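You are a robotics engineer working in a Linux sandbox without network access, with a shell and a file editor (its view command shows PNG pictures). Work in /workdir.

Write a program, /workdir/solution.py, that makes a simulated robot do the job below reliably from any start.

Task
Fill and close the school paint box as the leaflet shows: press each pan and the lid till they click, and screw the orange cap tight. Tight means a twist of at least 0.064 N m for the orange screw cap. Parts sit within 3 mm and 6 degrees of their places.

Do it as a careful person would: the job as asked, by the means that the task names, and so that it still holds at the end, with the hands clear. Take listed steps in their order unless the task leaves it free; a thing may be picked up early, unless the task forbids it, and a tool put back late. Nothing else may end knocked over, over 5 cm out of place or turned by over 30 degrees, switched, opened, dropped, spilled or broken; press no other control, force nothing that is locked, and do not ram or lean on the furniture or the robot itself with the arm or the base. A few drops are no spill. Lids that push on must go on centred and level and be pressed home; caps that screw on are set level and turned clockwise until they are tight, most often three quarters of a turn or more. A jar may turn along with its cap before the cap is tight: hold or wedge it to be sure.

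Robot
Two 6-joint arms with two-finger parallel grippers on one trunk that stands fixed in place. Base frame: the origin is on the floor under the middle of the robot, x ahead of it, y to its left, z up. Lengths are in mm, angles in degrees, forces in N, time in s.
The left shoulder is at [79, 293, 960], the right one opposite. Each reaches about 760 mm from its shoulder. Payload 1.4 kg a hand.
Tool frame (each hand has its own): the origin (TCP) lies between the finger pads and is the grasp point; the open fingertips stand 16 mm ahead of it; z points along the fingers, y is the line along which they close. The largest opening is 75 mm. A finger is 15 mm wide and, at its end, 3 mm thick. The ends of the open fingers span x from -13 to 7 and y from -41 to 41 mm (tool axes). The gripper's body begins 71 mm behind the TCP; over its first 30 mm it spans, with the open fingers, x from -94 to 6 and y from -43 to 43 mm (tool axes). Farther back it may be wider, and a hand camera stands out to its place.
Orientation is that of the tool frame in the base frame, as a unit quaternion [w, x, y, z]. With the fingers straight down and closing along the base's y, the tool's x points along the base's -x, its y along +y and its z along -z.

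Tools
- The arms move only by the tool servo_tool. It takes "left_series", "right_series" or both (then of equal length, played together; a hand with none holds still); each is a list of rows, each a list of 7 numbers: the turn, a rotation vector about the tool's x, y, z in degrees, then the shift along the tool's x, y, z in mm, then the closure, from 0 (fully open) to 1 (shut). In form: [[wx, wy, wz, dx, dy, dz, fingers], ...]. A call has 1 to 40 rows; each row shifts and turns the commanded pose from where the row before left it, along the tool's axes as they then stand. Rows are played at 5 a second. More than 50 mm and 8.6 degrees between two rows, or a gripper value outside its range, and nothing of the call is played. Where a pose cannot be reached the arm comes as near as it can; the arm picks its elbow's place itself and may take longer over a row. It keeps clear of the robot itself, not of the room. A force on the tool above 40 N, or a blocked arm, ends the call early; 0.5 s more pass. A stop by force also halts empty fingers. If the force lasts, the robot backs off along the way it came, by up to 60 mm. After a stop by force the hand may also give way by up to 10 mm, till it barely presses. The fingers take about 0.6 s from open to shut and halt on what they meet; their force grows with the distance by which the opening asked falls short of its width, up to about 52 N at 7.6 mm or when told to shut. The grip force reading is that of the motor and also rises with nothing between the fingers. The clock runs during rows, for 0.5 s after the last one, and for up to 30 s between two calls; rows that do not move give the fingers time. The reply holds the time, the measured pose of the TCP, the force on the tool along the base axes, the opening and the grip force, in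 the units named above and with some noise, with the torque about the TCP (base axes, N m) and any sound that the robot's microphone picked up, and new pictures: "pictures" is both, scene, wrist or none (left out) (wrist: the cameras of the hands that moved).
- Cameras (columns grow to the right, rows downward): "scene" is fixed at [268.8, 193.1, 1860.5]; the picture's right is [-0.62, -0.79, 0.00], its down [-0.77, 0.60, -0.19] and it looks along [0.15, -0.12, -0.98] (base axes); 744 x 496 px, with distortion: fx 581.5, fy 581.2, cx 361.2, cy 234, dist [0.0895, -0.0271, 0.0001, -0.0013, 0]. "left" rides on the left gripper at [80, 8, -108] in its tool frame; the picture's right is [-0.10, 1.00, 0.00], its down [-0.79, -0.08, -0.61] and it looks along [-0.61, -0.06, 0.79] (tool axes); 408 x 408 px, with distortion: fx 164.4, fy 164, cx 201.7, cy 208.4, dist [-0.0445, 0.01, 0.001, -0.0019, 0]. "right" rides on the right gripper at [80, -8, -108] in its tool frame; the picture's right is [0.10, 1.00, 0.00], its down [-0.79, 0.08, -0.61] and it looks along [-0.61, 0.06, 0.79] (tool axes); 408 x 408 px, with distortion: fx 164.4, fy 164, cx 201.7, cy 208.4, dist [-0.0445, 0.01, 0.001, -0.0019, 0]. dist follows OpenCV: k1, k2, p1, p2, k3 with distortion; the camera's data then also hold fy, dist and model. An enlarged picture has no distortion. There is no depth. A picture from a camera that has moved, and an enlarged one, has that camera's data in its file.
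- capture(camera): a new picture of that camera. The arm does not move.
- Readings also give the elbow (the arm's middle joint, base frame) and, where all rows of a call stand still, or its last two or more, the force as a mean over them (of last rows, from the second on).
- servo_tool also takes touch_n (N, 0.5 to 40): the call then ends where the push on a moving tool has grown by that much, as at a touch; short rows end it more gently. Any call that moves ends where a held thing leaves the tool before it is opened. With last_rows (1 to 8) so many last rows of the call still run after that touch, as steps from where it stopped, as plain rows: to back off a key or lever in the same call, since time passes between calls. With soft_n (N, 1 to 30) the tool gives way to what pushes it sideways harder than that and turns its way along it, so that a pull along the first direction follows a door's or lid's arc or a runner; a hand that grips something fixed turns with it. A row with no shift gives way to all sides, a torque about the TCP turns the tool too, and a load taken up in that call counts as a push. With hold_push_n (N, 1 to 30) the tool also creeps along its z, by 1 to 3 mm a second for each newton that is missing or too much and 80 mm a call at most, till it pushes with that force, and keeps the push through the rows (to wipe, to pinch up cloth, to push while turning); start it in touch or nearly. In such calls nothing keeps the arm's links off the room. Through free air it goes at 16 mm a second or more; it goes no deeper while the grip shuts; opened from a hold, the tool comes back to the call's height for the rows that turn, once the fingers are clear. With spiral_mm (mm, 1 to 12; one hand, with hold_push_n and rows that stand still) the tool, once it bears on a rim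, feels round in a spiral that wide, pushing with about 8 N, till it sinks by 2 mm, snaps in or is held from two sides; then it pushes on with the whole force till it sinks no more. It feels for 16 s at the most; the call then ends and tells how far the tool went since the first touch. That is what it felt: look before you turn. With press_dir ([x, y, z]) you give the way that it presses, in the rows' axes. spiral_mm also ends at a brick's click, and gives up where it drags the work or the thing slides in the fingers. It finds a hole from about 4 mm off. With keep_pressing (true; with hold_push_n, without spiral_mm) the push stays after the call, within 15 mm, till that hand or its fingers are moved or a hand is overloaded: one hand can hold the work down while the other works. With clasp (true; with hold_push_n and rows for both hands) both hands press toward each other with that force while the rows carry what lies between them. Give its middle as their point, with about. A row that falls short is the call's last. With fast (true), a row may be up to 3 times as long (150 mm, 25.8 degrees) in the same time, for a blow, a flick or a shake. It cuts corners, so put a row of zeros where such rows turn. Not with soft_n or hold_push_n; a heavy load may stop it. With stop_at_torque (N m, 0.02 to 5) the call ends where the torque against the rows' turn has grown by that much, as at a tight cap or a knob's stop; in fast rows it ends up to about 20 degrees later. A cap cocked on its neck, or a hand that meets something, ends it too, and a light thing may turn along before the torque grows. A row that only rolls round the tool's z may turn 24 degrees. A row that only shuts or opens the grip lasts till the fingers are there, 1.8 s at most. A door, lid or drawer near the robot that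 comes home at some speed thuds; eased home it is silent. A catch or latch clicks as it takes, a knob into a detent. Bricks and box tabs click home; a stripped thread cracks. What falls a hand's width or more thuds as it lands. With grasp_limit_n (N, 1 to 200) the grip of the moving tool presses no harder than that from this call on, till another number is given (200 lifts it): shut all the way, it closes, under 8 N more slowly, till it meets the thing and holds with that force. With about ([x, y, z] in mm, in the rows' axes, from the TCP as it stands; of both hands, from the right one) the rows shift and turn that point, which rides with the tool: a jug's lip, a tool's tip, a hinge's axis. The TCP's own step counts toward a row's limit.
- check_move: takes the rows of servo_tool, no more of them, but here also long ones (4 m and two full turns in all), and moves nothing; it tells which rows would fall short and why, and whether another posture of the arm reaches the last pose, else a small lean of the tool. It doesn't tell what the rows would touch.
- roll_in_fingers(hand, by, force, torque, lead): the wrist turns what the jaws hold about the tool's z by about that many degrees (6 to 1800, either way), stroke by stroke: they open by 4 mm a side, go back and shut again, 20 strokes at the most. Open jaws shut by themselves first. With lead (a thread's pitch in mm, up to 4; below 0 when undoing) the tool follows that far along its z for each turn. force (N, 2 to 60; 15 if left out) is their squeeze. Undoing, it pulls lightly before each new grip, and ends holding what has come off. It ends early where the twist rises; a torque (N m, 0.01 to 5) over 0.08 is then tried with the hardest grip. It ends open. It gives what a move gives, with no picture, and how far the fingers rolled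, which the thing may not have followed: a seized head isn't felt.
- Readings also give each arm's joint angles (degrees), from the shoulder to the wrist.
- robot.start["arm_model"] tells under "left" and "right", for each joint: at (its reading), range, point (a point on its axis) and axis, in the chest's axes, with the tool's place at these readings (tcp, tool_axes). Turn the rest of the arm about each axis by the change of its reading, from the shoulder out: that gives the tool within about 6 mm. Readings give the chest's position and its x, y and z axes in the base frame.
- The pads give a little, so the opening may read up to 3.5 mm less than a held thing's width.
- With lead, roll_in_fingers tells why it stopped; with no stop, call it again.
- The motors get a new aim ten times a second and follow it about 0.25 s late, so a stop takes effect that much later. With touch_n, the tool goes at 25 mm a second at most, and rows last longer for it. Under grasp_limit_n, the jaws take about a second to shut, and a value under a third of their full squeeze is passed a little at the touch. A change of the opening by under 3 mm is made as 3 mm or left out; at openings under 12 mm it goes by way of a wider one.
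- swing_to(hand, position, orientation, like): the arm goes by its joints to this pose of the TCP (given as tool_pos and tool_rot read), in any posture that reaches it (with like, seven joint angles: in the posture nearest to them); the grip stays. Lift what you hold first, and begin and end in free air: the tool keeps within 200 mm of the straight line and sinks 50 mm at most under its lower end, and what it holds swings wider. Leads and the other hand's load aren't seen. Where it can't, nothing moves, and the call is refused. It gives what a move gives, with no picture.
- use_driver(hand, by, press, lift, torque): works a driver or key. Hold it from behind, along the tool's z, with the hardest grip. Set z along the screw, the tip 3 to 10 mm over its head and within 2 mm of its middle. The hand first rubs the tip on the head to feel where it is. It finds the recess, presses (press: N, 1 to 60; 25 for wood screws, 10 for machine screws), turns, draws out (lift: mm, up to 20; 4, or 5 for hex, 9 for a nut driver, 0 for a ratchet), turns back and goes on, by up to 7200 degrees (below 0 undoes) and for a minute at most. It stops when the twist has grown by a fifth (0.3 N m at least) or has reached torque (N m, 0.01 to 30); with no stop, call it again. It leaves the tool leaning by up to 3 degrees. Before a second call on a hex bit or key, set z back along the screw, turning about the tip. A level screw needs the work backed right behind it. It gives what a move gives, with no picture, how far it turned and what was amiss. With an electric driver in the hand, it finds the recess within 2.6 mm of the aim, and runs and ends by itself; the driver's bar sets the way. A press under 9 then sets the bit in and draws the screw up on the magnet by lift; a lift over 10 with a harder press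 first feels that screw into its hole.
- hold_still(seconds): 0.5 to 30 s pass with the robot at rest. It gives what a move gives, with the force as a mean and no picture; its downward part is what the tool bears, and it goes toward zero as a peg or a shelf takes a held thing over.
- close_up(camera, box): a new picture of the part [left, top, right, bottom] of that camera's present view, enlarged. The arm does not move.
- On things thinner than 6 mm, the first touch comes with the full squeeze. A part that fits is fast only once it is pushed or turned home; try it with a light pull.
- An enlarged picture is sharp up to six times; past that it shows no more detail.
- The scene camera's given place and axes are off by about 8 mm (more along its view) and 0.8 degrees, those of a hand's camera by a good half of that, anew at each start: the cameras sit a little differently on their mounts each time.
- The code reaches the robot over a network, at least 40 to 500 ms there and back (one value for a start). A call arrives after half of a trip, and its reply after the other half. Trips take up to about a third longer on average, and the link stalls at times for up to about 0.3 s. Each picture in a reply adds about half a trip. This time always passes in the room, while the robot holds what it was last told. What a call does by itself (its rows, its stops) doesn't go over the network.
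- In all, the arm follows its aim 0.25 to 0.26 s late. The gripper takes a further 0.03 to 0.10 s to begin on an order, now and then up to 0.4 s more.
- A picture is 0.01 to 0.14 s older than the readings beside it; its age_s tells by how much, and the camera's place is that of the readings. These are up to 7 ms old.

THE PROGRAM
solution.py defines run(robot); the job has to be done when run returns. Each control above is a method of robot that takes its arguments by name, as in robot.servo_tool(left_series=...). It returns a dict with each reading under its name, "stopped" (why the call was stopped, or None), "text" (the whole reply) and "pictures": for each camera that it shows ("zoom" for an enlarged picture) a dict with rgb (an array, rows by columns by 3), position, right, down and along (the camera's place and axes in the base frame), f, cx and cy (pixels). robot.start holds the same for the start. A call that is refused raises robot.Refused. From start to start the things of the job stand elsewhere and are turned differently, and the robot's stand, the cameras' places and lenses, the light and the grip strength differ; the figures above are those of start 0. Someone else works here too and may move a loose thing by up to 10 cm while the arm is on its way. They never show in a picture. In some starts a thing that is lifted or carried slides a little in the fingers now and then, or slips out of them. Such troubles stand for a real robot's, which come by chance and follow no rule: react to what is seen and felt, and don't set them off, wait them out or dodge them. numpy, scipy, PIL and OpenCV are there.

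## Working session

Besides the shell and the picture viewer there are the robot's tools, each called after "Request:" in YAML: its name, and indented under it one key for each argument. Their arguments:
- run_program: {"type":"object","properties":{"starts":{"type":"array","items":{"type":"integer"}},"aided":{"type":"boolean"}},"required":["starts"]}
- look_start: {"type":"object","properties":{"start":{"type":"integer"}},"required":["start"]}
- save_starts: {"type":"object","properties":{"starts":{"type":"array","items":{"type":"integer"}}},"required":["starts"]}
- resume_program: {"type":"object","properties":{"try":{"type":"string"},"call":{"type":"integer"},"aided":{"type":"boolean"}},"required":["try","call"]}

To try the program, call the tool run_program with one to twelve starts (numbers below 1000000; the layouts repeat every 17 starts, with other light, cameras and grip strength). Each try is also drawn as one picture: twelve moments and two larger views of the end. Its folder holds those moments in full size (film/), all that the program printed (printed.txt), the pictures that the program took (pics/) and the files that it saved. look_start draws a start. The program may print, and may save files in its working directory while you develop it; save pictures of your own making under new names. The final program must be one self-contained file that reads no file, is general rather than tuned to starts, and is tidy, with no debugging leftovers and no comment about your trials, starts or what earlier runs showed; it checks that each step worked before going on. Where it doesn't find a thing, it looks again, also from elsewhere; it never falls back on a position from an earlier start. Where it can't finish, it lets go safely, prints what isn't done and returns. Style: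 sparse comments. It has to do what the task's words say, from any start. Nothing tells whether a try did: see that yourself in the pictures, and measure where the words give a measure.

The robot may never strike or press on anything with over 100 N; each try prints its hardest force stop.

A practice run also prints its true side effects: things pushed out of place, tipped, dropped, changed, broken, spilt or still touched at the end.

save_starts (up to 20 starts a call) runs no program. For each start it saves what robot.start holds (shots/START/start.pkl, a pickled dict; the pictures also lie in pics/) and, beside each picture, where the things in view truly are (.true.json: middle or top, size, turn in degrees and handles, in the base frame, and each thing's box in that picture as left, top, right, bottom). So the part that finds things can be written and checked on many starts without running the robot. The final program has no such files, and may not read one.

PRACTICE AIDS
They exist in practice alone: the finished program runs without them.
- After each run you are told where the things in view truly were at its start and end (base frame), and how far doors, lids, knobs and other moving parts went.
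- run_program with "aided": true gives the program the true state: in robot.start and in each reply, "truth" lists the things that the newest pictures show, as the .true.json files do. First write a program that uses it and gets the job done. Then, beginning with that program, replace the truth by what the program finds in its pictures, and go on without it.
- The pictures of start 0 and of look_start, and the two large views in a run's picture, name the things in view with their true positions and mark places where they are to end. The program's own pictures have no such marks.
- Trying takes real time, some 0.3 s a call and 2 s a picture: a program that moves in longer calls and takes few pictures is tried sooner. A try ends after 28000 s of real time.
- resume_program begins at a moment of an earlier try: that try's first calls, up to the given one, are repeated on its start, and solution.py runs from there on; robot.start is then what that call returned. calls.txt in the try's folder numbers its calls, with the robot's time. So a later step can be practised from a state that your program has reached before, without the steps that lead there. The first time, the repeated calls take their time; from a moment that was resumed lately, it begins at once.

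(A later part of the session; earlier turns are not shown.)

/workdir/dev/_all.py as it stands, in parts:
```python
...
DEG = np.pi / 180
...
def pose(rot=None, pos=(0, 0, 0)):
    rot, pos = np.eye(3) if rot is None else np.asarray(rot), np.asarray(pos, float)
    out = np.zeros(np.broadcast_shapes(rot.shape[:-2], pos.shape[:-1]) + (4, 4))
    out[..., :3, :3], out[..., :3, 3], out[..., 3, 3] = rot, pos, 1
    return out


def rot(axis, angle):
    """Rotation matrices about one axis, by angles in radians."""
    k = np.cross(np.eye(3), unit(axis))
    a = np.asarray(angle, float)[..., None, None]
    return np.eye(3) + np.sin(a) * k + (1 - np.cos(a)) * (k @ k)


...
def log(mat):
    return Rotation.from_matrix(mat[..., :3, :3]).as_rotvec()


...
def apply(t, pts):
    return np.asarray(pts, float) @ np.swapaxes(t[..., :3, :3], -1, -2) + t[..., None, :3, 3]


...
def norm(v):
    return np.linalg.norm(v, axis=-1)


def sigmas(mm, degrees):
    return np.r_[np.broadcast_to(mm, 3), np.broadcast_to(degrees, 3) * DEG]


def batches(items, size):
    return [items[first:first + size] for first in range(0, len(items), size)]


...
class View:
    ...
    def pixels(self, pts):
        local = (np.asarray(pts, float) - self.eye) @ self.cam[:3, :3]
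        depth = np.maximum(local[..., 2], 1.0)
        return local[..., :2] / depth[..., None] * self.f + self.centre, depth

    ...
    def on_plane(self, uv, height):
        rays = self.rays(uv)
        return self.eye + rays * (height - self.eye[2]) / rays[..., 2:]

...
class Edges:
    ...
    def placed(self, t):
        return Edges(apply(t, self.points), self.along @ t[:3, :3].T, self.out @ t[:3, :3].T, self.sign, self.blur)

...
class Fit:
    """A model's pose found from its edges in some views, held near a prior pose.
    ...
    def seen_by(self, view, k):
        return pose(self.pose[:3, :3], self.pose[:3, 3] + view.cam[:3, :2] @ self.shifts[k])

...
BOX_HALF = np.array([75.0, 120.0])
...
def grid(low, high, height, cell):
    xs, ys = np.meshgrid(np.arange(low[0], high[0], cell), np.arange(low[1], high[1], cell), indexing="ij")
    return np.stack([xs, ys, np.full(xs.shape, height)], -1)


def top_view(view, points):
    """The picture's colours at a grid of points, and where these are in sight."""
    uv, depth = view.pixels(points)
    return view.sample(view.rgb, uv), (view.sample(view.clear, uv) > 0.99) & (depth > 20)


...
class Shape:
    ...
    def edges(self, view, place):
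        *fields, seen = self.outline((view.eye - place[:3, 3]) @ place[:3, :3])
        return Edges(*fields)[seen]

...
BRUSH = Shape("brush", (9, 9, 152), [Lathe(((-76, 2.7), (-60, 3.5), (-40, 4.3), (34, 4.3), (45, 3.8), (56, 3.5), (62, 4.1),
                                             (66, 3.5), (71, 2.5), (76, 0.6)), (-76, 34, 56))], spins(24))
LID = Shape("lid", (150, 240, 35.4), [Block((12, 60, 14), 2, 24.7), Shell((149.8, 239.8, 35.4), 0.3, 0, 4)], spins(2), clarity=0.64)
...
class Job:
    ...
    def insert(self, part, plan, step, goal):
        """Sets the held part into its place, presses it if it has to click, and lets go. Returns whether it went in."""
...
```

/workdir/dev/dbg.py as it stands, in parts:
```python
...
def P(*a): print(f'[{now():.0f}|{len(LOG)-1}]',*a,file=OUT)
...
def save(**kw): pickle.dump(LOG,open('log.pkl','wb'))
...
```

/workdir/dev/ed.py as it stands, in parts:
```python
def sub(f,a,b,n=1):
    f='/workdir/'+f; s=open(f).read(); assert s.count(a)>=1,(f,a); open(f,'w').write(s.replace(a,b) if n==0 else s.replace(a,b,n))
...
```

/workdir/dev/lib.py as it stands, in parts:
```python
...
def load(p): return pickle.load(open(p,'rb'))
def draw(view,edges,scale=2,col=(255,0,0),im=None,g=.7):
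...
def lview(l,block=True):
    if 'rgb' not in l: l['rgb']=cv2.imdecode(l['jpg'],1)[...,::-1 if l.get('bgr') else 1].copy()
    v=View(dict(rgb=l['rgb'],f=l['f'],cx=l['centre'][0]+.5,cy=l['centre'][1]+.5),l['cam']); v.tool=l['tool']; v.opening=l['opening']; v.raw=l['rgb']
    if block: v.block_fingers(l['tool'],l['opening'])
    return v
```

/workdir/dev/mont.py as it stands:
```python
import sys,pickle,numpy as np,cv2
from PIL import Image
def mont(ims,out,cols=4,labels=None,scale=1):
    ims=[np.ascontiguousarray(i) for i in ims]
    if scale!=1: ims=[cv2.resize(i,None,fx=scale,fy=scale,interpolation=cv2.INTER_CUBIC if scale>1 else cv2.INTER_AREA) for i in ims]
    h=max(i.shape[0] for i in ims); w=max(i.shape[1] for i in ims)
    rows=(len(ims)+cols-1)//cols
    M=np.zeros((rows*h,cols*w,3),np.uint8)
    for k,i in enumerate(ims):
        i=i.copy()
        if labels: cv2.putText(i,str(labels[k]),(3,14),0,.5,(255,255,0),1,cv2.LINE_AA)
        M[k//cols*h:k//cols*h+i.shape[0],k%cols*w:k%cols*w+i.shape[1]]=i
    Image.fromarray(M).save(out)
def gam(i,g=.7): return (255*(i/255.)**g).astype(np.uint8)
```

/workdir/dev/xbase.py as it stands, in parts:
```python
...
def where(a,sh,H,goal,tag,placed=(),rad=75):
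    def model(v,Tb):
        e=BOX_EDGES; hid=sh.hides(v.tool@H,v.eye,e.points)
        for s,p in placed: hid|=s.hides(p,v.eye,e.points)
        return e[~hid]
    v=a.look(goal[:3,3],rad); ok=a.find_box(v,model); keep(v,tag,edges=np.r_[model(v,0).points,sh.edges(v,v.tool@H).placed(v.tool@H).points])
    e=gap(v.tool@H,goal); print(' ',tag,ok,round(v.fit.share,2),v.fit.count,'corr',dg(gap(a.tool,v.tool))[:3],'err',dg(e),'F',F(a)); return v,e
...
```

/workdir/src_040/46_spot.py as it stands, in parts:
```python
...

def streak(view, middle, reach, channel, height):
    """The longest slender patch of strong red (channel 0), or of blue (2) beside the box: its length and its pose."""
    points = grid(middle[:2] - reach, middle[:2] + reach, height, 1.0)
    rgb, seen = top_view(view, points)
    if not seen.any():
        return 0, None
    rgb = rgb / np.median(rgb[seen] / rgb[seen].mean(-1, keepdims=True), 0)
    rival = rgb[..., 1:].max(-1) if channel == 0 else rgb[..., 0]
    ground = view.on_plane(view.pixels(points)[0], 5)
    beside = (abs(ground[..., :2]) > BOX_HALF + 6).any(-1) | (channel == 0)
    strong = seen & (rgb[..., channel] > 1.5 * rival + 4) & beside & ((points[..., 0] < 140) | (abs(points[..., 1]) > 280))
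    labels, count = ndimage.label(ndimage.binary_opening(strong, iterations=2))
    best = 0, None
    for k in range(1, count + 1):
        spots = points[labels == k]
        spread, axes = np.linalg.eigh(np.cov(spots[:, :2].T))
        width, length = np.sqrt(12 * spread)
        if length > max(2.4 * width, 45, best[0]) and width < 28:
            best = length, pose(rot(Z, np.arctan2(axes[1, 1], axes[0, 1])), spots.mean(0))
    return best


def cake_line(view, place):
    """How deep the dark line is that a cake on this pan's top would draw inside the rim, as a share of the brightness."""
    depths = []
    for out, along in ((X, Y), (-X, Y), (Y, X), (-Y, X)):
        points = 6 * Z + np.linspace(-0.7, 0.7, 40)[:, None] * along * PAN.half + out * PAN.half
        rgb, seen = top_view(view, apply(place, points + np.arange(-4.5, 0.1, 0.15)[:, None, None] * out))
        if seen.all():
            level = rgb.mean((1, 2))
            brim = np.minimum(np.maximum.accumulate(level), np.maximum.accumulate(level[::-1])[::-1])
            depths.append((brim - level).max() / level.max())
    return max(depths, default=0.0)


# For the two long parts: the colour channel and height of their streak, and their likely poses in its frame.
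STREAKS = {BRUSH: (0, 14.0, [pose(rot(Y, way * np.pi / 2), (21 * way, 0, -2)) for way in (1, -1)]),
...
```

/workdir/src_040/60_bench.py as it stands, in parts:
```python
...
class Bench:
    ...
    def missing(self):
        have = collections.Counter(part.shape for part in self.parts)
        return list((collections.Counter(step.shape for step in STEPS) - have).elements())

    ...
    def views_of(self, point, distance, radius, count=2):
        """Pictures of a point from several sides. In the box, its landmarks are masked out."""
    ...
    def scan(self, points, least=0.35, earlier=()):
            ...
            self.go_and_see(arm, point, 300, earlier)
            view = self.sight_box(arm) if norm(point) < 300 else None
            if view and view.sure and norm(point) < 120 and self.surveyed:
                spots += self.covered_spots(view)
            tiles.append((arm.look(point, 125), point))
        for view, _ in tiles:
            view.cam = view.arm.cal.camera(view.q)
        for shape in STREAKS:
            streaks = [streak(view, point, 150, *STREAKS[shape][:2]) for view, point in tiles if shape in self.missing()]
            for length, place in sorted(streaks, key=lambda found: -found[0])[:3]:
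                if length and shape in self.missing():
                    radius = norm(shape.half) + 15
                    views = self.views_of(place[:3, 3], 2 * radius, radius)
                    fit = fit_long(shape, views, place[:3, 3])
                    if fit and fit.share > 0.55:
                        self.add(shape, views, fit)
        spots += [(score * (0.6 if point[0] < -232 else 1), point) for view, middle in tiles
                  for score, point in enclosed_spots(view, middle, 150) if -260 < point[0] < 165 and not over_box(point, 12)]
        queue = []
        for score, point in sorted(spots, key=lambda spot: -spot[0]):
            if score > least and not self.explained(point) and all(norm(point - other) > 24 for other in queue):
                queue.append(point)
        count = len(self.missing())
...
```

```bash
cd /workdir && cat src/20_view.py; cat dev/lib.py; cat dev/v6.py; cat dev/u4.py
```

```text
# ---------------------------------------------------------------- pictures and edge fitting

class View:
    """An undistorted picture, the pose of its camera in a frame, and what is known to block the sight."""

    def __init__(self, pic, cam):
        self.rgb = cv2.GaussianBlur(pic["rgb"].astype(np.float32), (0, 0), 0.8)
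        self.f, self.centre = pic["f"], np.array([pic["cx"], pic["cy"]]) - 0.5
        self.cam, self.frame = cam, np.eye(4)
        self.clear = np.zeros(self.rgb.shape[:2], np.float32)
        self.clear[2:-2, 2:-2] = 1
        self.grain = max(0.4, 1.1 * float(np.median(abs(self.rgb[2::3, ::3] - self.rgb[:-2:3, ::3]))))

    def layers(self):
        vivid = np.clip(2 * (self.rgb[..., :2].max(-1) - self.rgb[..., 2]), 0, np.ptp(self.rgb, axis=-1))
        return np.dstack([self.rgb, vivid])

    @property
    def eye(self):
        return self.cam[:3, 3]

    def pixels(self, pts):
        local = (np.asarray(pts, float) - self.eye) @ self.cam[:3, :3]
        depth = np.maximum(local[..., 2], 1.0)
        return local[..., :2] / depth[..., None] * self.f + self.centre, depth

    def rays(self, uv):
        flat = (np.asarray(uv, float) - self.centre) / self.f
        return unit(np.concatenate([flat, np.ones_like(flat[..., :1])], -1) @ self.cam[:3, :3].T)

    def on_plane(self, uv, height):
        rays = self.rays(uv)
        return self.eye + rays * (height - self.eye[2]) / rays[..., 2:]

    @staticmethod
    def sample(image, uv):
        grid = np.clip(uv, -9, 9999).astype(np.float32).reshape(len(uv), -1, 2)
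        return cv2.remap(image, grid, None, cv2.INTER_LINEAR).reshape(uv.shape[:-1] + image.shape[2:])

    def block(self, pts, margin):
        """Marks the convex hull of the points as hiding what lies behind it."""
        uv, depth = self.pixels(pts)
        hull = cv2.convexHull(np.clip(uv, -5000, 5000).round().astype(np.int32))
        cv2.fillConvexPoly(self.clear, hull, 0)
        cv2.polylines(self.clear, [hull], True, 0, int(min(2 * margin * self.f / depth.mean(), 60)) + 1)

    def block_fingers(self, tool, opening, margin=1.0):
        for finger in apply(tool, finger_sections(opening)):
            for a, b in zip(finger, finger[1:]):
                self.block(np.r_[a, b], margin)
        self.block(apply(tool, corners((-100, -50, -120), (8, 50, -55))), margin)


class Edges:
    """Points on a model's edges, each with the edge's direction and the side that faces outward.

    sign tells what the inner side looks like: 1 brighter, -1 darker, 2 bluer, 3 more vivid, 0 just different.
    blur is how far (mm) the step may lie from the point.
    """

    TINTS = np.array([[0, 0, 0, 0], [1, 1, 1, 0], [-4.5, 0.9, 3.3, 0], [0, 0, 0, 3], [-1, -1, -1, 0]]) / 3
    FIELDS = ("points", "along", "out", "sign", "blur")

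    def __init__(self, points, along, out, sign=0, blur=0.12):
        self.points = np.asarray(points, float).reshape(-1, 3)
        self.along, self.out = (np.broadcast_to(v, self.points.shape) for v in (along, out))
        self.sign, self.blur = (np.broadcast_to(v, len(self.points)) for v in (sign, blur))

    def __len__(self):
        return len(self.points)

    def __getitem__(self, keep):
        return Edges(*(getattr(self, k)[keep] for k in self.FIELDS))

    def placed(self, t):
        return Edges(apply(t, self.points), self.along @ t[:3, :3].T, self.out @ t[:3, :3].T, self.sign, self.blur)

    @staticmethod
    def join(parts):
        return Edges(*(np.concatenate([getattr(p, k) for p in parts]) for k in Edges.FIELDS))

    @staticmethod
    def line(a, b, out, sign=0, step=3.0):
        a, b = np.asarray(a, float), np.asarray(b, float)
        n = max(1, round(float(norm(b - a)) / step))
        return Edges(a + np.outer((np.arange(n) + 0.5) / n, b - a), unit(b - a), out, sign)

    @staticmethod
    def rectangle(centre, size, sign=0, step=3.0, trim=1.0):
        sides = [(s * d * size[i] / 2, e * (size[1 - i] / 2 - trim), s * d)
                 for i, (d, e) in enumerate(((X, Y), (Y, X))) for s in (-1, 1)]
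        return Edges.join([Edges.line(centre + mid - half, centre + mid + half, out, sign, step)
                           for mid, half, out in sides])


def find_steps(view, edges, reach):
    """Looks across each edge for the best step in the picture, within reach (mm).

    Returns the edges in sight, their normals in the picture, the steps' pixels and their strength.
    """
    uv, depth = view.pixels(edges.points)
    keep = (view.sample(view.clear, uv) > 0.99) & (depth > 20) if len(edges) else np.zeros(0, bool)
    edges, uv, depth = edges[keep], uv[keep], depth[keep]
    if not len(edges):
        return edges, uv, uv, depth
    run = view.pixels(edges.points + 0.1 * edges.along)[0] - uv
    normal = unit(run) @ [[0, 1], [-1, 0]]
    normal *= np.sign(((view.pixels(edges.points + 0.1 * edges.out)[0] - uv) * normal).sum(1))[:, None]
    pitch = np.maximum(reach * view.f / depth, 2.5) / 12
    spots = uv[:, None] + (pitch[:, None] * np.arange(-12, 13))[..., None] * normal[:, None]
    half = np.maximum(pitch, 1.0)[:, None, None] * normal[:, None]
    slope = sum(view.sample(view.layers, spots + k * run[:, None] - half) -
                view.sample(view.layers, spots + k * run[:, None] + half) for k in (-7, 0, 7)) / 3
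    sign = edges.sign.astype(int)[:, None]
    strength = np.where(sign == 0, norm(slope[..., :3]) / 1.5, (slope * Edges.TINTS[sign]).sum(-1))
    strength *= np.minimum(view.sample(view.clear, spots - 2 * half), view.sample(view.clear, spots + 2 * half)) > 0.99
    peak = (strength[:, 1:-1] >= strength[:, :-2]) & (strength[:, 1:-1] > strength[:, 2:])
    best = np.argmax(peak * strength[:, 1:-1] * np.exp(-np.linspace(-1, 1, 23) ** 2), 1) + 1
    rows = np.arange(len(best))
    a, b, c = (strength[rows, best + k] for k in (-1, 0, 1))
    offset = best - 12 + np.clip(0.5 * (c - a) / np.maximum(2 * b - a - c, 1e-6), -0.5, 0.5)
    return edges, normal, uv + (offset * pitch)[:, None] * normal, np.maximum(b, 0) * peak[rows, best - 1]


class Fit:
    """A model's pose found from its edges in some views, held near a prior pose.

    model(view, pose) gives the edges in sight, in the model's own frame. Each view may be off
    sideways by about slack. info is the pictures' information matrix, support the number of edge
    points that were found where the pose puts them, and share their part of all points in sight.
    """

    def __init__(self, model, views, start, spread, reaches, prior=None, slack=1e-3, shifts=None):
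        self.pose, self.shifts = start, np.zeros((len(views), 2)) if shifts is None else shifts
        prior = start if prior is None else prior
        hold = np.eye(6 + self.shifts.size) / slack ** 2
        hold[:6, :6] = np.diag(spread ** -2.0) if np.ndim(spread) == 1 else np.linalg.inv(spread)
        for reach in reaches:
            found = [find_steps(v, model(v, self.pose).placed(self.seen_by(v, k)), reach) for k, v in enumerate(views)]
            local = [apply(inv(self.seen_by(v, k)), found[k][0].points) for k, v in enumerate(views)]
            trust = np.concatenate([f[3] ** 2 / (f[3] ** 2 + (3.5 * v.grain) ** 2) for f, v in zip(found, views)])
            for tolerance in (0.6 * reach, 0.3 * reach):
                parts = [self.linearise(v, k, local[k], found[k]) for k, v in enumerate(views)]
                miss, slopes, noise = (np.concatenate(x) for x in zip(*parts))
                weight = trust / (1 + (miss / np.maximum(tolerance, noise)) ** 2) ** 2 / noise ** 2 / 8
                info = slopes.T * weight @ slopes
                pull = slopes.T @ (weight * miss) + hold @ np.r_[gap(self.pose, prior), -self.shifts.ravel()]
                step = np.linalg.solve(info + hold, pull)
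                self.pose, self.shifts = moved(self.pose, step[:6]), self.shifts + step[6:].reshape(-1, 2)
        self.info, self.spread = info[:6, :6], np.linalg.inv(info + hold)[:6, :6]
        self.support = float((trust / (1 + ((miss - slopes @ step) / (2 * noise)) ** 4)).sum())
        self.count = len(trust)
        self.share, self.merit = self.support / max(self.count, 1), self.support - 0.4 * self.count

    def seen_by(self, view, k):
        return pose(self.pose[:3, :3], self.pose[:3, 3] + view.cam[:3, :2] @ self.shifts[k])

    def linearise(self, view, k, local, found):
        edges, normal, target, _ = found
        place = self.seen_by(view, k)
        points = apply(place, local)
        uv, depth = view.pixels(points)
        push = np.c_[normal, -((uv - view.centre) * normal).sum(1) / view.f] @ view.cam[:3, :3].T
        slopes = np.c_[push, np.cross(points - place[:3, 3], push), np.zeros((len(uv), self.shifts.size))]
        slopes[:, 6 + 2 * k:8 + 2 * k] = normal
        scale = depth / view.f
        return ((target - uv) * normal).sum(1) * scale, slopes, np.hypot(edges.blur, 0.5 * scale)
import pickle,glob,sys,time,os
sys.path.insert(0,'/workdir/dev')
from mont import *
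exec(compile(''.join(open(f).read() for f in sorted(glob.glob('/workdir/src/[0-9]*.py'))),'/workdir/dev/_all.py','exec'))
open('/workdir/dev/_all.py','w').write(''.join(open(f).read() for f in sorted(glob.glob('/workdir/src/[0-9]*.py'))))
np.set_printoptions(precision=2,suppress=True,linewidth=200)
def rtool(r,h):
    q=r[h+'_tool_rot']; return pose(Rotation.from_quat([*q[1:],q[0]]).as_matrix(),r[h+'_tool_pos'])
def pcam(p):
    return pose(Rotation.from_matrix(np.array([p['right'],p['down'],p['along']]).T).as_matrix(),p['position'])
def load(p): return pickle.load(open(p,'rb'))
def draw(view,edges,scale=2,col=(255,0,0),im=None,g=.7):
    if im is None:
        im=gam(view.rgb.clip(0,255),g); im[view.clear<.5]=(im[view.clear<.5]*.7+[0,30,0]).astype('u1')
        im=cv2.resize(im,None,fx=scale,fy=scale,interpolation=cv2.INTER_CUBIC)
    if edges is not None:
      pts=edges.points if hasattr(edges,'points') else edges
      for u in view.pixels(pts)[0]:
        if abs(u).max()<5000: cv2.circle(im,tuple((((u+.5)*scale-.5)*16).round().astype(int).tolist()),16,col,-1,cv2.LINE_AA,4)
    return im
def dg(s): return np.r_[s[:3],s[3:]/DEG]
def lview(l,block=True):
    if 'rgb' not in l: l['rgb']=cv2.imdecode(l['jpg'],1)[...,::-1 if l.get('bgr') else 1].copy()
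    v=View(dict(rgb=l['rgb'],f=l['f'],cx=l['centre'][0]+.5,cy=l['centre'][1]+.5),l['cam']); v.tool=l['tool']; v.opening=l['opening']; v.raw=l['rgb']
    if block: v.block_fingers(l['tool'],l['opening'])
    return v
from lib import *
L=load(glob.glob('runs/'+sys.argv[1])[0]+'/log.pkl'); ims=[]
idx=list(map(int,sys.argv[2:]))
for i in idx:
    l=L[i]; im=gam(cv2.imdecode(l['jpg'],1)[...,::-1].copy()); im=cv2.resize(im,None,fx=2,fy=2,interpolation=cv2.INTER_CUBIC)
    for u in l.get('uv',[])[::2]:
        if abs(u).max()<2000: cv2.circle(im,tuple(((u*2+.5)*16).round().astype(int).tolist()),16,(255,0,0),-1,cv2.LINE_AA,4)
    ims.append(im)
Image.fromarray(np.vstack([np.hstack(r+[0*r[0]]*(2-len(r))) for r in batches(ims,2)])).save('pics/a.png')
import sys,pickle,glob,numpy as np
for r in sys.argv[1:]:
    L=pickle.load(open(r+'/log.pkl','rb')); T={}
    for i,v in enumerate(L):
        for t in v['truth'] or []: T[t['name']]=(t,i)
    pans=[t for n,(t,i) in T.items() if 'pan' in n]
    c=np.mean([t['centre'] for t in pans],0)-(14,26,12.5)
    o=[]
    for n,g in (('well',(39,-88,16.5)),('brush',(-50,28,16.4)),('eraser',(-51,-88,11.4)),('dabber',(-9,-88,13))):
        for k,(t,i) in T.items():
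            if n in k: o.append(f"{n} {(np.array(t['centre'])-c-g).round().astype(int)} y{t['yaw']:.0f} t{t.get('tilt')} @{len(L)-i}")
    print(r[-8:],'pan z',sorted({t['centre'][2] for t in pans}),max(t.get('tilt',0) for t in pans),'|',' | '.join(o),[k for k in T if 'lid' in k or 'cap' in k])
```

```bash
cd /workdir && cat > dev/g1.py <<'EOF'
from lib import *
L=load('runs/044_start272/log.pkl'); ims=[]
for i in (462,470,472,474,475,476,478,480):
    l=L[i]; v=lview(l); v.cam=l.get('fcam',l['cam'])
    pts=grid((-130,-130),(170,260),62,1.0); rgb,seen=top_view(v,pts)
    rgb=rgb/np.median(rgb[seen]/rgb[seen].mean(-1,keepdims=True),0)
    ratio=(rgb[...,2]-4)/(rgb[...,0]+1e-3)
    a=gam(rgb.clip(0,255)); b=cv2.applyColorMap(np.clip((ratio-1)*128,0,255).astype('u1'),cv2.COLORMAP_JET)[...,::-1]*seen[...,None]
    ims.append(np.vstack([a,b])); print(i,l['tag'],v.eye)
Image.fromarray(np.vstack([np.hstack(r) for r in batches(ims,4)]).astype('u1')).save('pics/a.png')
EOF
python dev/g1.py
```

```text
462 scan<look_again [-143.17  140.54  239.59]
470 views_of<look_in_box [-192.34  110.56  337.86]
472 views_of<look_in_box [-176.41  243.61  272.55]
474 views_of<look_in_box [-245.27  -12.81  274.86]
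475 sight_box<scan [ -1.6  103.79 291.33]
476 scan<look_again [ -1.2  103.3  291.14]
478 scan<look_again [-49.46 252.37 264.6 ]
480 scan<look_again [-20.09  84.47 268.  ]
```

View /workdir/pics/a.png

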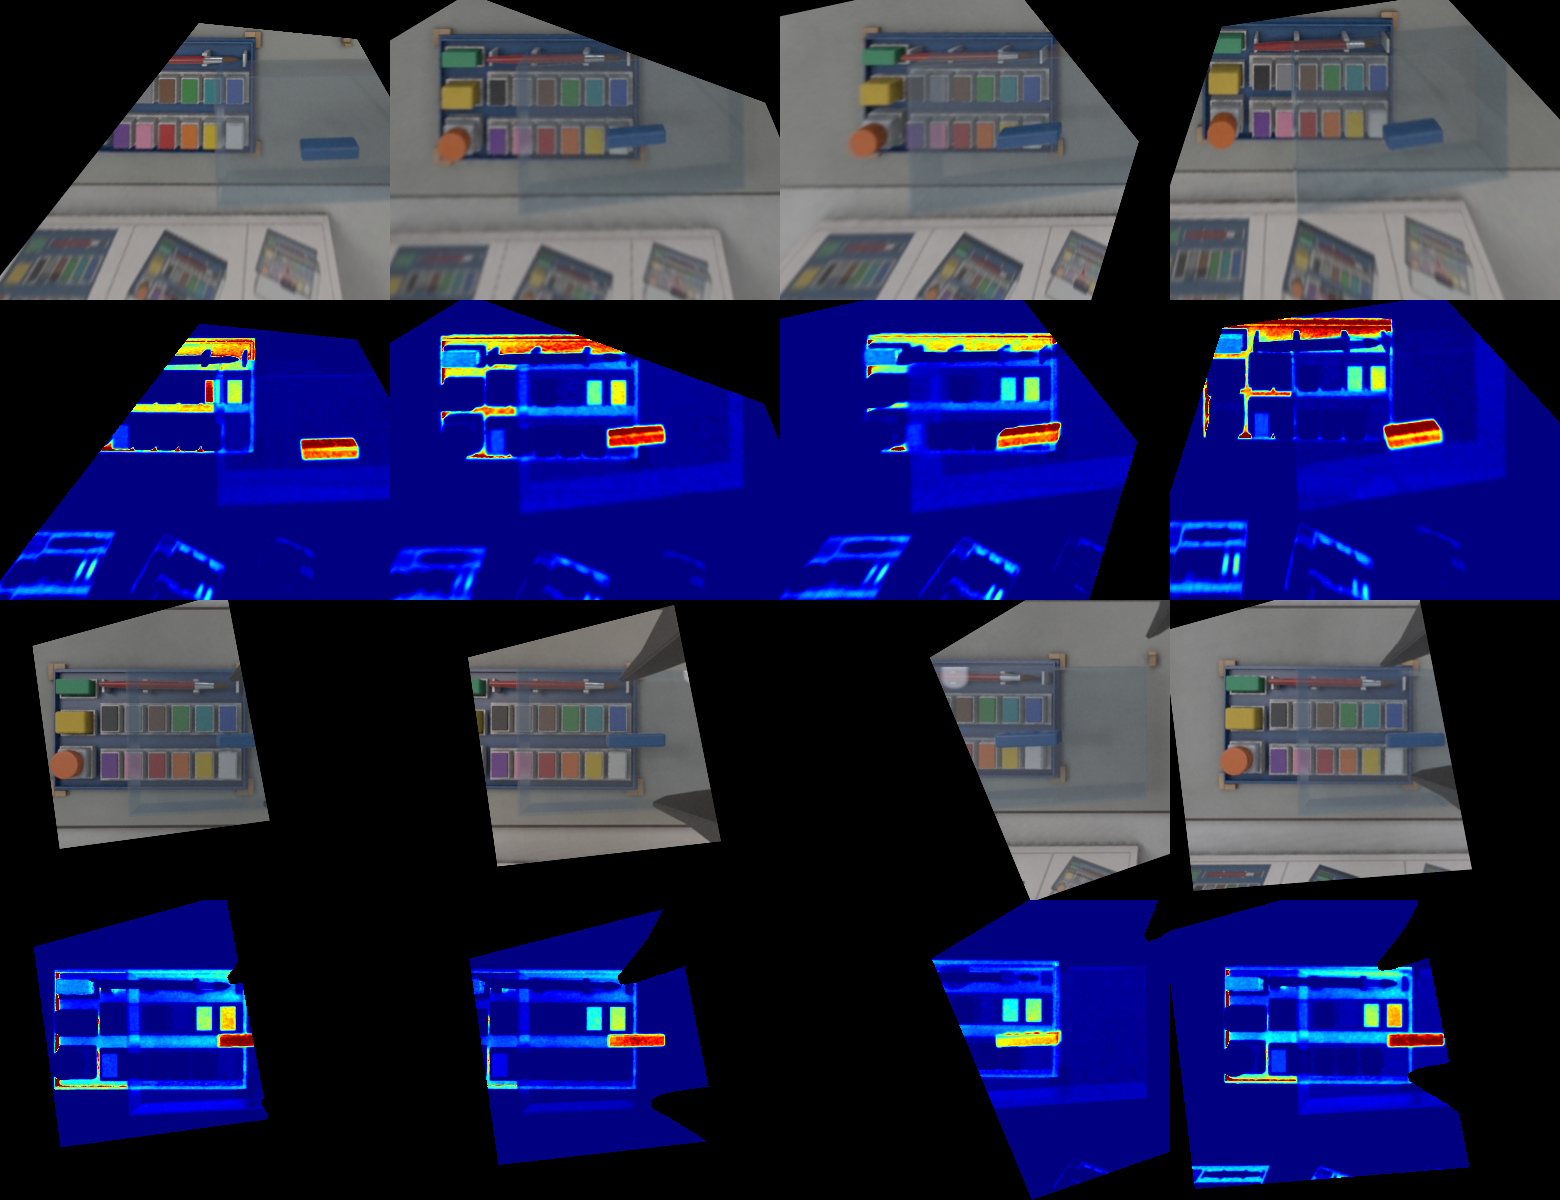

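```bash
cd /workdir && cat > dev/g2.py <<'EOF'
from lib import *
for run in sorted(glob.glob('runs/04[04]_*')+glob.glob('runs/039_*')):
    L=load(run+'/log.pkl'); P=load(run+'/parts.pkl'); lid=[p[1] for p in P['parts'] if p[0]=='lid'][0]
    out=[];fl=[]
    first=[i for i,l in enumerate(L) if l['tag'].startswith('find')][0]
    for i,l in enumerate(L):
        if i<first and l['tag'] in('views_of<scan','scan<survey'):
            v=lview(l); pts=apply(lid,grid((-4,-22),(4,22),31.7,1.0)); rgb,seen=top_view(v,pts)
            if seen.all():
                a,s=top_view(v,grid(lid[:2,3]-110,lid[:2,3]+110,45,2.0)); w=np.median(a[s]/a[s].mean(-1,keepdims=True),0); rgb=rgb/w
                out.append(np.median((rgb[...,2]-4)/rgb[...,0]))
        if l['tag'].startswith('sight_box<insert') and i>len(L)-25:
            v=lview(l); v.cam=l['fcam']; rgb,seen=top_view(v,grid((10,-50),(18,100),4,1.0))
            a,s=top_view(v,grid((-110,-150),(110,150),45,2.0)); w=np.median(a[s]/a[s].mean(-1,keepdims=True),0); rgb=rgb/w
            if seen.sum()>50: fl.append(np.quantile(((rgb[...,2]-4)/rgb[...,0])[seen],.7))
    print(run[5:],np.array(out),'floor',np.array(fl[-1:]))
EOF
python dev/g2.py
```

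```text
039_start204 [] floor []
039_start205 [] floor []
039_start206 [] floor []
039_start207 [] floor []
039_start208 [] floor []
039_start209 [] floor []
039_start210 [] floor []
039_start211 [] floor []
039_start215 [] floor []
039_start216 [] floor []
039_start217 [] floor []
039_start219 [] floor []
040_start207 [] floor []
040_start212 [] floor []
040_start213 [] floor []
040_start214 [] floor []
040_start217 [] floor []
040_start218 [] floor []
040_start220 [] floor []
040_start224 [] floor []
040_start232 [] floor []
040_start234 [] floor []
040_start241 [] floor []
040_start258 [] floor []
044_start260 [] floor []
044_start261 [] floor []
044_start262 [] floor []
044_start266 [] floor []
044_start267 [] floor []
044_start268 [] floor []
044_start269 [] floor []
044_start270 [] floor []
044_start272 [] floor []
044_start274 [] floor []
044_start275 [] floor []
044_start276 [] floor []
```

```bash
cd /workdir && python - <<'EOF'
import pickle,collections
L=pickle.load(open('runs/044_start272/log.pkl','rb'))
print(collections.Counter(l['tag'] for l in L))
print([(i,l['tag']) for i,l in enumerate(L[:45])])
print([(p[0]) for p in pickle.load(open('runs/044_start272/parts.pkl','rb'))['parts']])
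EOF
```

```text
Counter({'find<take': 99, 'check_hold<offset': 76, 'sight_box<offset': 76, 'scan<survey': 50, 'views_of<inspect': 42, 'sight_box<scan': 33, 'check_hold<take': 28, 'check_hold<bring': 26, 'sight_box<seat_view': 25, 'seat_view<seat_seen': 21, 'sight_box<<genexpr>': 17, 'sight_box<turn_cap': 11, 'sight_box<start_up': 10, 'views_of<scan': 6, 'seat_view<rest_seen': 4, 'scan<look_again': 4, 'sight_box<views_of': 3, 'views_of<look_in_box': 3, 'find_fingers<start_up': 2, 'locate_box<start_up': 2, 'sight_box<poke': 2})
[(0, 'find_fingers<start_up'), (1, 'find_fingers<start_up'), (2, 'locate_box<start_up'), (3, 'locate_box<start_up'), (4, 'sight_box<start_up'), (5, 'sight_box<start_up'), (6, 'sight_box<start_up'), (7, 'sight_box<start_up'), (8, 'sight_box<start_up'), (9, 'sight_box<start_up'), (10, 'sight_box<start_up'), (11, 'sight_box<start_up'), (12, 'sight_box<start_up'), (13, 'sight_box<start_up'), (14, 'scan<survey'), (15, 'scan<survey'), (16, 'sight_box<scan'), (17, 'scan<survey'), (18, 'sight_box<scan'), (19, 'scan<survey'), (20, 'sight_box<scan'), (21, 'scan<survey'), (22, 'sight_box<scan'), (23, 'scan<survey'), (24, 'sight_box<scan'), (25, 'scan<survey'), (26, 'sight_box<scan'), (27, 'scan<survey'), (28, 'sight_box<scan'), (29, 'scan<survey'), (30, 'sight_box<scan'), (31, 'scan<survey'), (32, 'scan<survey'), (33, 'scan<survey'), (34, 'views_of<scan'), (35, 'views_of<scan'), (36, 'views_of<scan'), (37, 'views_of<scan'), (38, 'views_of<inspect'), (39, 'views_of<inspect'), (40, 'views_of<inspect'), (41, 'views_of<inspect'), (42, 'views_of<inspect'), (43, 'views_of<inspect'), (44, 'views_of<inspect')]
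['brush', 'lid', 'pan', 'pan', 'pan', 'pan', 'pan', 'pan', 'pan', 'pan', 'pan', 'pan', 'pan', 'pan', 'cap', 'well', 'eraser', 'dabber']
```

```bash
cd /workdir && sed -i "s/first=\[i for i,l in enumerate(L) if l\['tag'\].startswith('find')\]\[0\]/first=40/; s/startswith('sight_box<insert')/startswith('sight_box<<genexpr')/" dev/g2.py && python dev/g2.py
```

```text
039_start204 [2.41 2.4  2.57 2.44 2.13] floor [1.4]
039_start205 [2.44 2.69 2.24 2.84 2.65 2.38] floor [1.39]
039_start206 [2.38 2.51 2.37 2.76] floor [1.48]
039_start207 [2.1  2.27 2.39 2.26] floor []
039_start208 [2.41 2.   2.45 2.28] floor [1.36]
039_start209 [2.04 2.35 2.34 2.41 2.34] floor [1.37]
039_start210 [2.35 2.37 2.29 2.41 2.34] floor [1.39]
039_start211 [2.87 2.51 2.81] floor [1.36]
039_start215 [2.08 2.48 2.12 2.52 2.39 2.17] floor [1.34]
039_start216 [2.44 2.05 2.75 2.33] floor [1.68]
039_start217 [2.42 2.42 2.07] floor [1.16]
039_start219 [2.41 2.23 2.49 2.23] floor [1.37]
040_start207 [2.13 2.25 2.41 2.17] floor [1.55]
040_start212 [2.25 2.35 2.14 2.4  2.2 ] floor [1.31]
040_start213 [2.17 2.35 2.46 2.29] floor [1.29]
040_start214 [2.14 2.65 2.24 3.04 2.49] floor [1.54]
040_start217 [2.41 2.45 2.1 ] floor [1.56]
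040_start218 [2.39 2.31 2.3  2.13 2.37 2.44] floor [1.33]
040_start220 [2.33 2.39 2.47 2.3 ] floor [1.39]
040_start224 [2.23 2.29 2.41 2.04] floor [1.3]
040_start232 [2.26 2.32 2.09 2.5  2.49 2.2 ] floor [1.33]
040_start234 [2.38 2.46 2.14] floor [1.43]
040_start241 [2.12 2.97 2.47 2.28] floor [1.31]
040_start258 [2.22 2.9  2.58 2.27] floor [1.59]
044_start260 [2.24 2.41 2.31 2.34 2.29] floor [1.41]
044_start261 [2.31 2.28 2.21 2.46 2.12] floor [1.39]
044_start262 [2.84 2.61 2.78] floor [1.37]
044_start266 [1.97 2.33 2.12 2.59 2.4  2.16] floor [1.32]
044_start267 [2.27 2.38 2.08] floor [1.29]
044_start268 [2.41 2.45 2.14] floor [1.59]
044_start269 [2.32 2.37 2.29 2.44 2.14] floor [1.33]
044_start270 [0.96 0.96 2.08 2.49 2.21] floor [1.37]
044_start272 [2.32 2.28 2.46 2.52 2.2 ] floor []
044_start274 [2.33 2.32 2.29 2.65] floor [1.35]
044_start275 [2.25 2.38 2.47 2.36] floor [1.7]
044_start276 [2.5  2.04 2.5  2.37] floor [1.4]/workdir/dev/g2.py:15: RuntimeWarning: divide by zero encountered in divide
  if seen.sum()>50: fl.append(np.quantile(((rgb[...,2]-4)/rgb[...,0])[seen],.7))
```

```bash
cd /workdir && python - <<'EOF'
import sys; sys.path.insert(0,'dev')
from ed import sub
s=open('src/46_spot.py').read()
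a=s.index('def streak(view'); b=s.index('def cake_line')
c=s.index('# For the two long parts'); d=s.index('HUES = ')
new_streak='''# For the two long parts: the colour channel, length and likely heights of their streak, and their poses in its frame.
Streak = collections.namedtuple("Streak", "channel length heights poses")
STREAKS = {BRUSH: Streak(0, 115, (14,), [pose(rot(Y, way * np.pi / 2), (21 * way, 0, -2)) for way in (1, -1)]),
           LID: Streak(2, 65, (45, 58, 71), [pose(rot(Z, np.pi / 2) @ rot(X, lean * DEG)) @ pose(None, -28 * Z)
                                             for lean in (0, -3.5, 3.5, -7, 7)])}


def streaks(view, middle, reach, shape, on_box):
    """Slender patches in the brush's red or the blue of the lid's handle: how far off their length is, and their poses.

    The box is blue too, but paler than the handle where it is seen through the lid.
    """
    channel, expected, heights, _ = STREAKS[shape]
    points = grid(middle[:2] - reach, middle[:2] + reach, heights[0], 1.0)
    rgb, seen = top_view(view, points)
    if not seen.any():
        return []
    rgb = rgb / np.median(rgb[seen] / rgb[seen].mean(-1, keepdims=True), 0)
    rival = rgb[..., 1:].max(-1) if channel == 0 else rgb[..., 0]
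    beside = (abs(view.on_plane(view.pixels(points)[0], 5)[..., :2]) > BOX_HALF + 6).any(-1) | (channel == 0)
    strong = (rgb[..., channel] > np.where(beside, 1.5, 1.85) * rival + 4) & (beside | on_box)
    strong &= seen & ((points[..., 0] < 140) | (abs(points[..., 1]) > 280))
    labels, count = ndimage.label(ndimage.binary_opening(strong, iterations=2))
    found = []
    for k in range(1, count + 1):
        spots = points[labels == k]
        spread, axes = np.linalg.eigh(np.cov(spots[:, :2].T))
        width, length = np.sqrt(12 * spread)
        if max(2.4 * width, 45) < length < 1.6 * expected and width < 28:
            found.append((abs(length - expected), pose(rot(Z, np.arctan2(axes[1, 1], axes[0, 1])), spots.mean(0))))
    return sorted(found, key=lambda streak: streak[0])


def fit_long(shape, views, point, on_box):
    _, _, heights, poses = STREAKS[shape]
    places = [pose(place[:3, :3], view.on_plane(view.pixels(place[:3, 3])[0], height)) for view in views
              for _, place in streaks(view, point, 110, shape, on_box)[:2] for height in heights[:1 + 2 * on_box]]
    fits = [Fit(shape.edges, views, place @ way, sigmas(8, 4), (10, 8, 6, 4, 3, 2, 1.2), slack=1.5)
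            for place in places for way in poses]
    return max(fits, key=lambda fit: fit.merit, default=None)


'''
s=s[:a]+new_streak+s[b:c]+s[d:]
open('src/46_spot.py','w').write(s)
sub('src/60_bench.py','''            streaks = [streak(view, point, 150, *STREAKS[shape][:2]) for view, point in tiles if shape in self.missing()]
            for length, place in sorted(streaks, key=lambda found: -found[0])[:3]:
                if length and shape in self.missing():
                    radius = norm(shape.half) + 15
                    views = self.views_of(place[:3, 3], 2 * radius, radius)
                    fit = fit_long(shape, views, place[:3, 3])
''','''            found = [streak for view, point in tiles if shape in self.missing()
                     for streak in streaks(view, point, 150, shape, self.surveyed)]
            for _, place in sorted(found, key=lambda streak: streak[0])[:3]:
                if shape in self.missing():
                    radius = norm(shape.half) + 15
                    views = self.views_of(place[:3, 3], 2 * radius, radius)
                    fit = fit_long(shape, views, place[:3, 3], self.surveyed)
''')
EOF
cat > dev/g3.py <<'EOF'
from lib import *
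L=load('runs/044_start272/log.pkl')
def V(i):
    l=L[i]; v=lview(l); v.cam=l.get('fcam',l['cam']); return v
for i in (462,470,472,474,476,478,479,480,482,484):
    print(i,L[i]['tag'],[(round(e),p[:3,3].round()) for e,p in streaks(V(i),np.array([13.,55,0]),150,LID,True)])
ims=[]
for idx in ((463,464),(470,472),(472,474),(470,476),(476,474)):
    vs=[V(i) for i in idx]; t=time.time(); f=fit_long(LID,vs,np.array([15.,120,45]),True); print(idx,round(f.share,2),f.count,f.pose[:3,3],log(f.pose)/DEG,time.time()-t)
    ims+=[draw(v,LID.edges(v,f.pose).placed(f.seen_by(v,k))) for k,v in enumerate(vs)]
Image.fromarray(np.vstack([np.hstack(r) for r in batches(ims[2:6],2)])).save('pics/a.png')
EOF
python dev/g3.py
```

```text
462 scan<look_again [(17, array([-78.,  84.,  45.])), (31, array([-15.,  44.,  45.]))]
470 views_of<look_in_box [(5, array([ 18., 117.,  45.])), (17, array([-50., -68.,  45.]))]
472 views_of<look_in_box [(1, array([ 19., 109.,  45.]))]
474 views_of<look_in_box [(12, array([-21., -39.,  45.]))]
476 scan<look_again [(4, array([ 11., 117.,  45.]))]
478 scan<look_again [(3, array([ 15., 109.,  45.]))]
479 sight_box<scan [(14, array([ 56., -49.,  45.]))]
480 scan<look_again [(4, array([ 12., 118.,  45.])), (9, array([ 55., -50.,  45.]))]
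482 scan<survey []
484 scan<survey []
(463, 464) 0.69 565 [ 23.24 200.43  29.04] [  -7.7    -2.88 -179.66] 1.565521240234375
(470, 472) 0.62 450 [ 10.58 113.14  30.17] [  -0.24   -9.16 -178.71] 1.4540972709655762
(472, 474) 0.58 496 [ 10.87 113.09  30.18] [  -0.15   -9.1  -178.61] 0.9737527370452881
(470, 476) 0.68 396 [ 10.71 113.05  29.96] [   0.31   -8.85 -178.93] 1.4192874431610107
(476, 474) 0.63 443 [ 10.73 113.04  29.82] [   0.14   -9.12 -178.87] 0.9633932113647461
```

```bash
cd /workdir && cat > dev/g4.py <<'EOF'
from lib import *
L=load('runs/044_start272/log.pkl')
def V(i):
    l=L[i]; v=lview(l); v.cam=l.get('fcam',l['cam']); return v
vs=[V(470),V(474)]
for c,yaw in (((-50,-68),90),((-21,-39),90),((56,-49),90),((-70,0),90),((14,0),90),((14,40),90),((0,-60),0)):
    fs=[Fit(LID.edges,vs,pose(rot(Z,yaw*DEG),(*c,h))@w,sigmas(8,4),(10,8,6,4,3,2,1.2),slack=1.5) for h in (45,58,71) for w in STREAKS[LID].poses]
    f=max(fs,key=lambda f:f.merit); print(c,round(f.share,2),f.count,f.pose[:3,3])
for run in sorted(glob.glob('runs/04[04]_*')+glob.glob('runs/039_*')):
    L=load(run+'/log.pkl'); P=load(run+'/parts.pkl'); o=[]
    tiles=[V(i) for i,l in enumerate(L[:36]) if l['tag']=='scan<survey'][:12]; pts=[np.array([x,y,0.]) for y in (380, 230, 80, -80, -230, -380) for x in (-145,40)]
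    idx=[i for i,l in enumerate(L[:42]) if l['tag']=='views_of<scan']
    for shape,ii in ((BRUSH,idx[:2]),(LID,idx[-2:])):
        T=[p[1] for p in P['parts'] if p[0]==shape.name][0]
        found=sorted([s for v,p in zip(tiles,pts) for s in streaks(v,p,150,shape,False)],key=lambda s:s[0])
        f=fit_long(shape,[V(i) for i in ii],found[0][1][:3,3],False)
        o.append(f'{shape.name} {[(round(e),round(norm((p-T)[:2,3]))) for e,p in found[:4]]} {f.share:.2f} {norm((f.pose-T)[:3,3]):.1f}')
    print(run[-3:],len(idx),*o)
EOF
python dev/g4.py
```

```text
(-50, -68) 0.35 341 [-51.89 -71.36  17.27]
(-21, -39) 0.28 404 [-19.57 -42.7   14.65]
(56, -49) 0.24 527 [ 48.2  -47.18  43.88]
(-70, 0) 0.42 342 [-74.54  -0.68  22.83]
(14, 0) 0.27 547 [18.41 -0.89 38.25]
(14, 40) 0.27 565 [17.56 39.11 39.31]
(0, -60) 0.26 399 [  4.9  -61.7   10.19]
204 4 brush [(9, 16), (35, 12)] 0.92 0.6 lid [(4, 3), (6, 2)] 0.68 0.3
205 4 brush [(8, 18), (9, 20)] 0.89 0.2 lid [(2, 1), (5, 2)] 0.64 0.2
206 4 brush [(9, 19)] 0.93 0.2 lid [(5, 0), (19, 8)] 0.85 0.5
207 4 brush [(11, 17), (16, 21), (62, 3)] 0.91 0.0 lid [(3, 1), (6, 1)] 0.78 0.6
208 4 brush [(10, 18), (47, 1), (56, 6)] 0.92 0.1 lid [(6, 3)] 0.80 0.7
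209 4 brush [(10, 18), (34, 9), (42, 14)] 0.90 0.0 lid [(4, 1), (8, 1)] 0.70 0.3
210 4 brush [(9, 19), (38, 17)] 0.93 0.1 lid [(4, 3), (6, 2)] 0.70 0.5
211 4 brush [(7, 17), (41, 10)] 0.96 0.0 lid [(6, 1)] 0.84 0.2
215 4 brush [(10, 20), (34, 11)] 0.89 0.0 lid [(5, 1), (7, 3)] 0.64 0.4
216 4 brush [(7, 20), (35, 11)] 0.91 0.2 lid [(6, 2)] 0.75 0.3
217 4 brush [(10, 18), (39, 5), (58, 8)] 0.95 0.0 lid [(4, 3)] 0.79 0.5
219 4 brush [(19, 24), (36, 33), (58, 2)] 0.94 0.1 lid [(6, 1), (12, 4)] 0.80 0.1
207 4 brush [(12, 18), (16, 21), (63, 4)] 0.92 0.1 lid [(3, 1), (6, 1)] 0.79 0.5
212 4 brush [(10, 19), (18, 21)] 0.94 0.1 lid [(4, 2), (5, 2)] 0.69 0.2
213 4 brush [(12, 18), (18, 21), (64, 8)] 0.90 0.2 lid [(6, 2), (6, 1)] 0.75 0.7
214 4 brush [(7, 18), (9, 20), (32, 11)] 0.91 0.2 lid [(7, 2)] 0.75 0.2
217 4 brush [(10, 17), (40, 4), (58, 8)] 0.94 0.2 lid [(4, 4)] 0.79 1.1Traceback (most recent call last):
  File "/workdir/dev/g4.py", line 17, in <module>
    o.append(f'{shape.name} {[(round(e),round(norm((p-T)[:2,3]))) for e,p in found[:4]]} {f.share:.2f} {norm((f.pose-T)[:3,3]):.1f}')
                                                                                          ^^^^^^^
AttributeError: 'NoneType' object has no attribute 'share'
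```

```bash
cd /workdir && python - <<'EOF'
s=open('dev/g4.py').read()
s=s[:s.index('vs=[V(470)')]+s[s.index('for run in'):]
s=s.replace("o.append(f'{shape.name} {[(round(e),round(norm((p-T)[:2,3]))) for e,p in found[:4]]} {f.share:.2f} {norm((f.pose-T)[:3,3]):.1f}')","o.append(f'{shape.name} {[(round(e),round(norm((p-T)[:2,3]))) for e,p in found[:4]]} '+(f'{f.share:.2f} {norm((f.pose-T)[:3,3]):.1f}' if f else 'NONE'))").replace("glob.glob('runs/039_*')):","glob.glob('runs/039_*'))[17:]:")
open('dev/g4.py','w').write(s)
EOF
python dev/g4.py
```

```text
218 6 brush [(10, 17), (38, 11)] 0.94 0.2 lid [(5, 356), (5, 3), (5, 1)] NONE
220 4 brush [(8, 17), (31, 17)] 0.90 0.0 lid [(4, 2), (5, 1)] 0.78 0.4
224 4 brush [(10, 19), (18, 22), (64, 4)] 0.93 0.3 lid [(3, 2), (6, 1)] 0.80 0.6
232 4 brush [(10, 19), (10, 19), (33, 10)] 0.90 0.0 lid [(6, 1)] 0.65 0.2
234 4 brush [(9, 18), (41, 3), (55, 5)] 0.91 0.1 lid [(5, 2)] 0.66 0.4
241 4 brush [(7, 18), (10, 19), (63, 7)] 0.92 0.1 lid [(0, 1), (6, 1)] 0.72 0.4
258 4 brush [(6, 18), (9, 19), (64, 8)] 0.88 0.3 lid [(0, 1), (5, 1)] 0.64 0.2
260 4 brush [(10, 16), (34, 9), (43, 8)] 0.89 0.0 lid [(5, 2), (7, 1)] 0.76 0.9
261 4 brush [(8, 19), (39, 14)] 0.90 0.3 lid [(4, 3), (6, 1)] 0.64 0.1
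262 4 brush [(6, 13), (8, 16)] 0.92 0.1 lid [(7, 1)] 0.75 0.1
266 4 brush [(11, 21), (12, 22), (35, 12)] 0.90 0.0 lid [(6, 3), (7, 2)] 0.56 0.1
267 4 brush [(8, 19), (34, 15)] 0.90 0.2 lid [(7, 3)] 0.72 0.4
268 4 brush [(9, 17), (39, 4), (56, 7)] 0.93 0.1 lid [(5, 2)] 0.72 0.5
269 4 brush [(9, 18), (37, 12)] 0.93 0.2 lid [(4, 4), (6, 1)] 0.77 0.2
270 4 brush [(13, 21), (32, 30), (64, 5)] 0.95 0.0 lid [(5, 32), (6, 31)] 0.75 0.2
272 4 brush [(8, 17), (40, 13)] 0.91 0.2 lid [(5, 2), (5, 0)] 0.74 0.2
274 4 brush [(10, 19), (56, 46)] 0.95 0.1 lid [(5, 1), (19, 9)] 0.84 0.1
275 4 brush [(13, 21), (16, 23), (59, 0)] 0.90 0.1 lid [(3, 3), (6, 0)] 0.69 0.3
276 4 brush [(9, 17), (57, 8)] 0.88 0.1 lid [(7, 4)] 0.73 0.6
```

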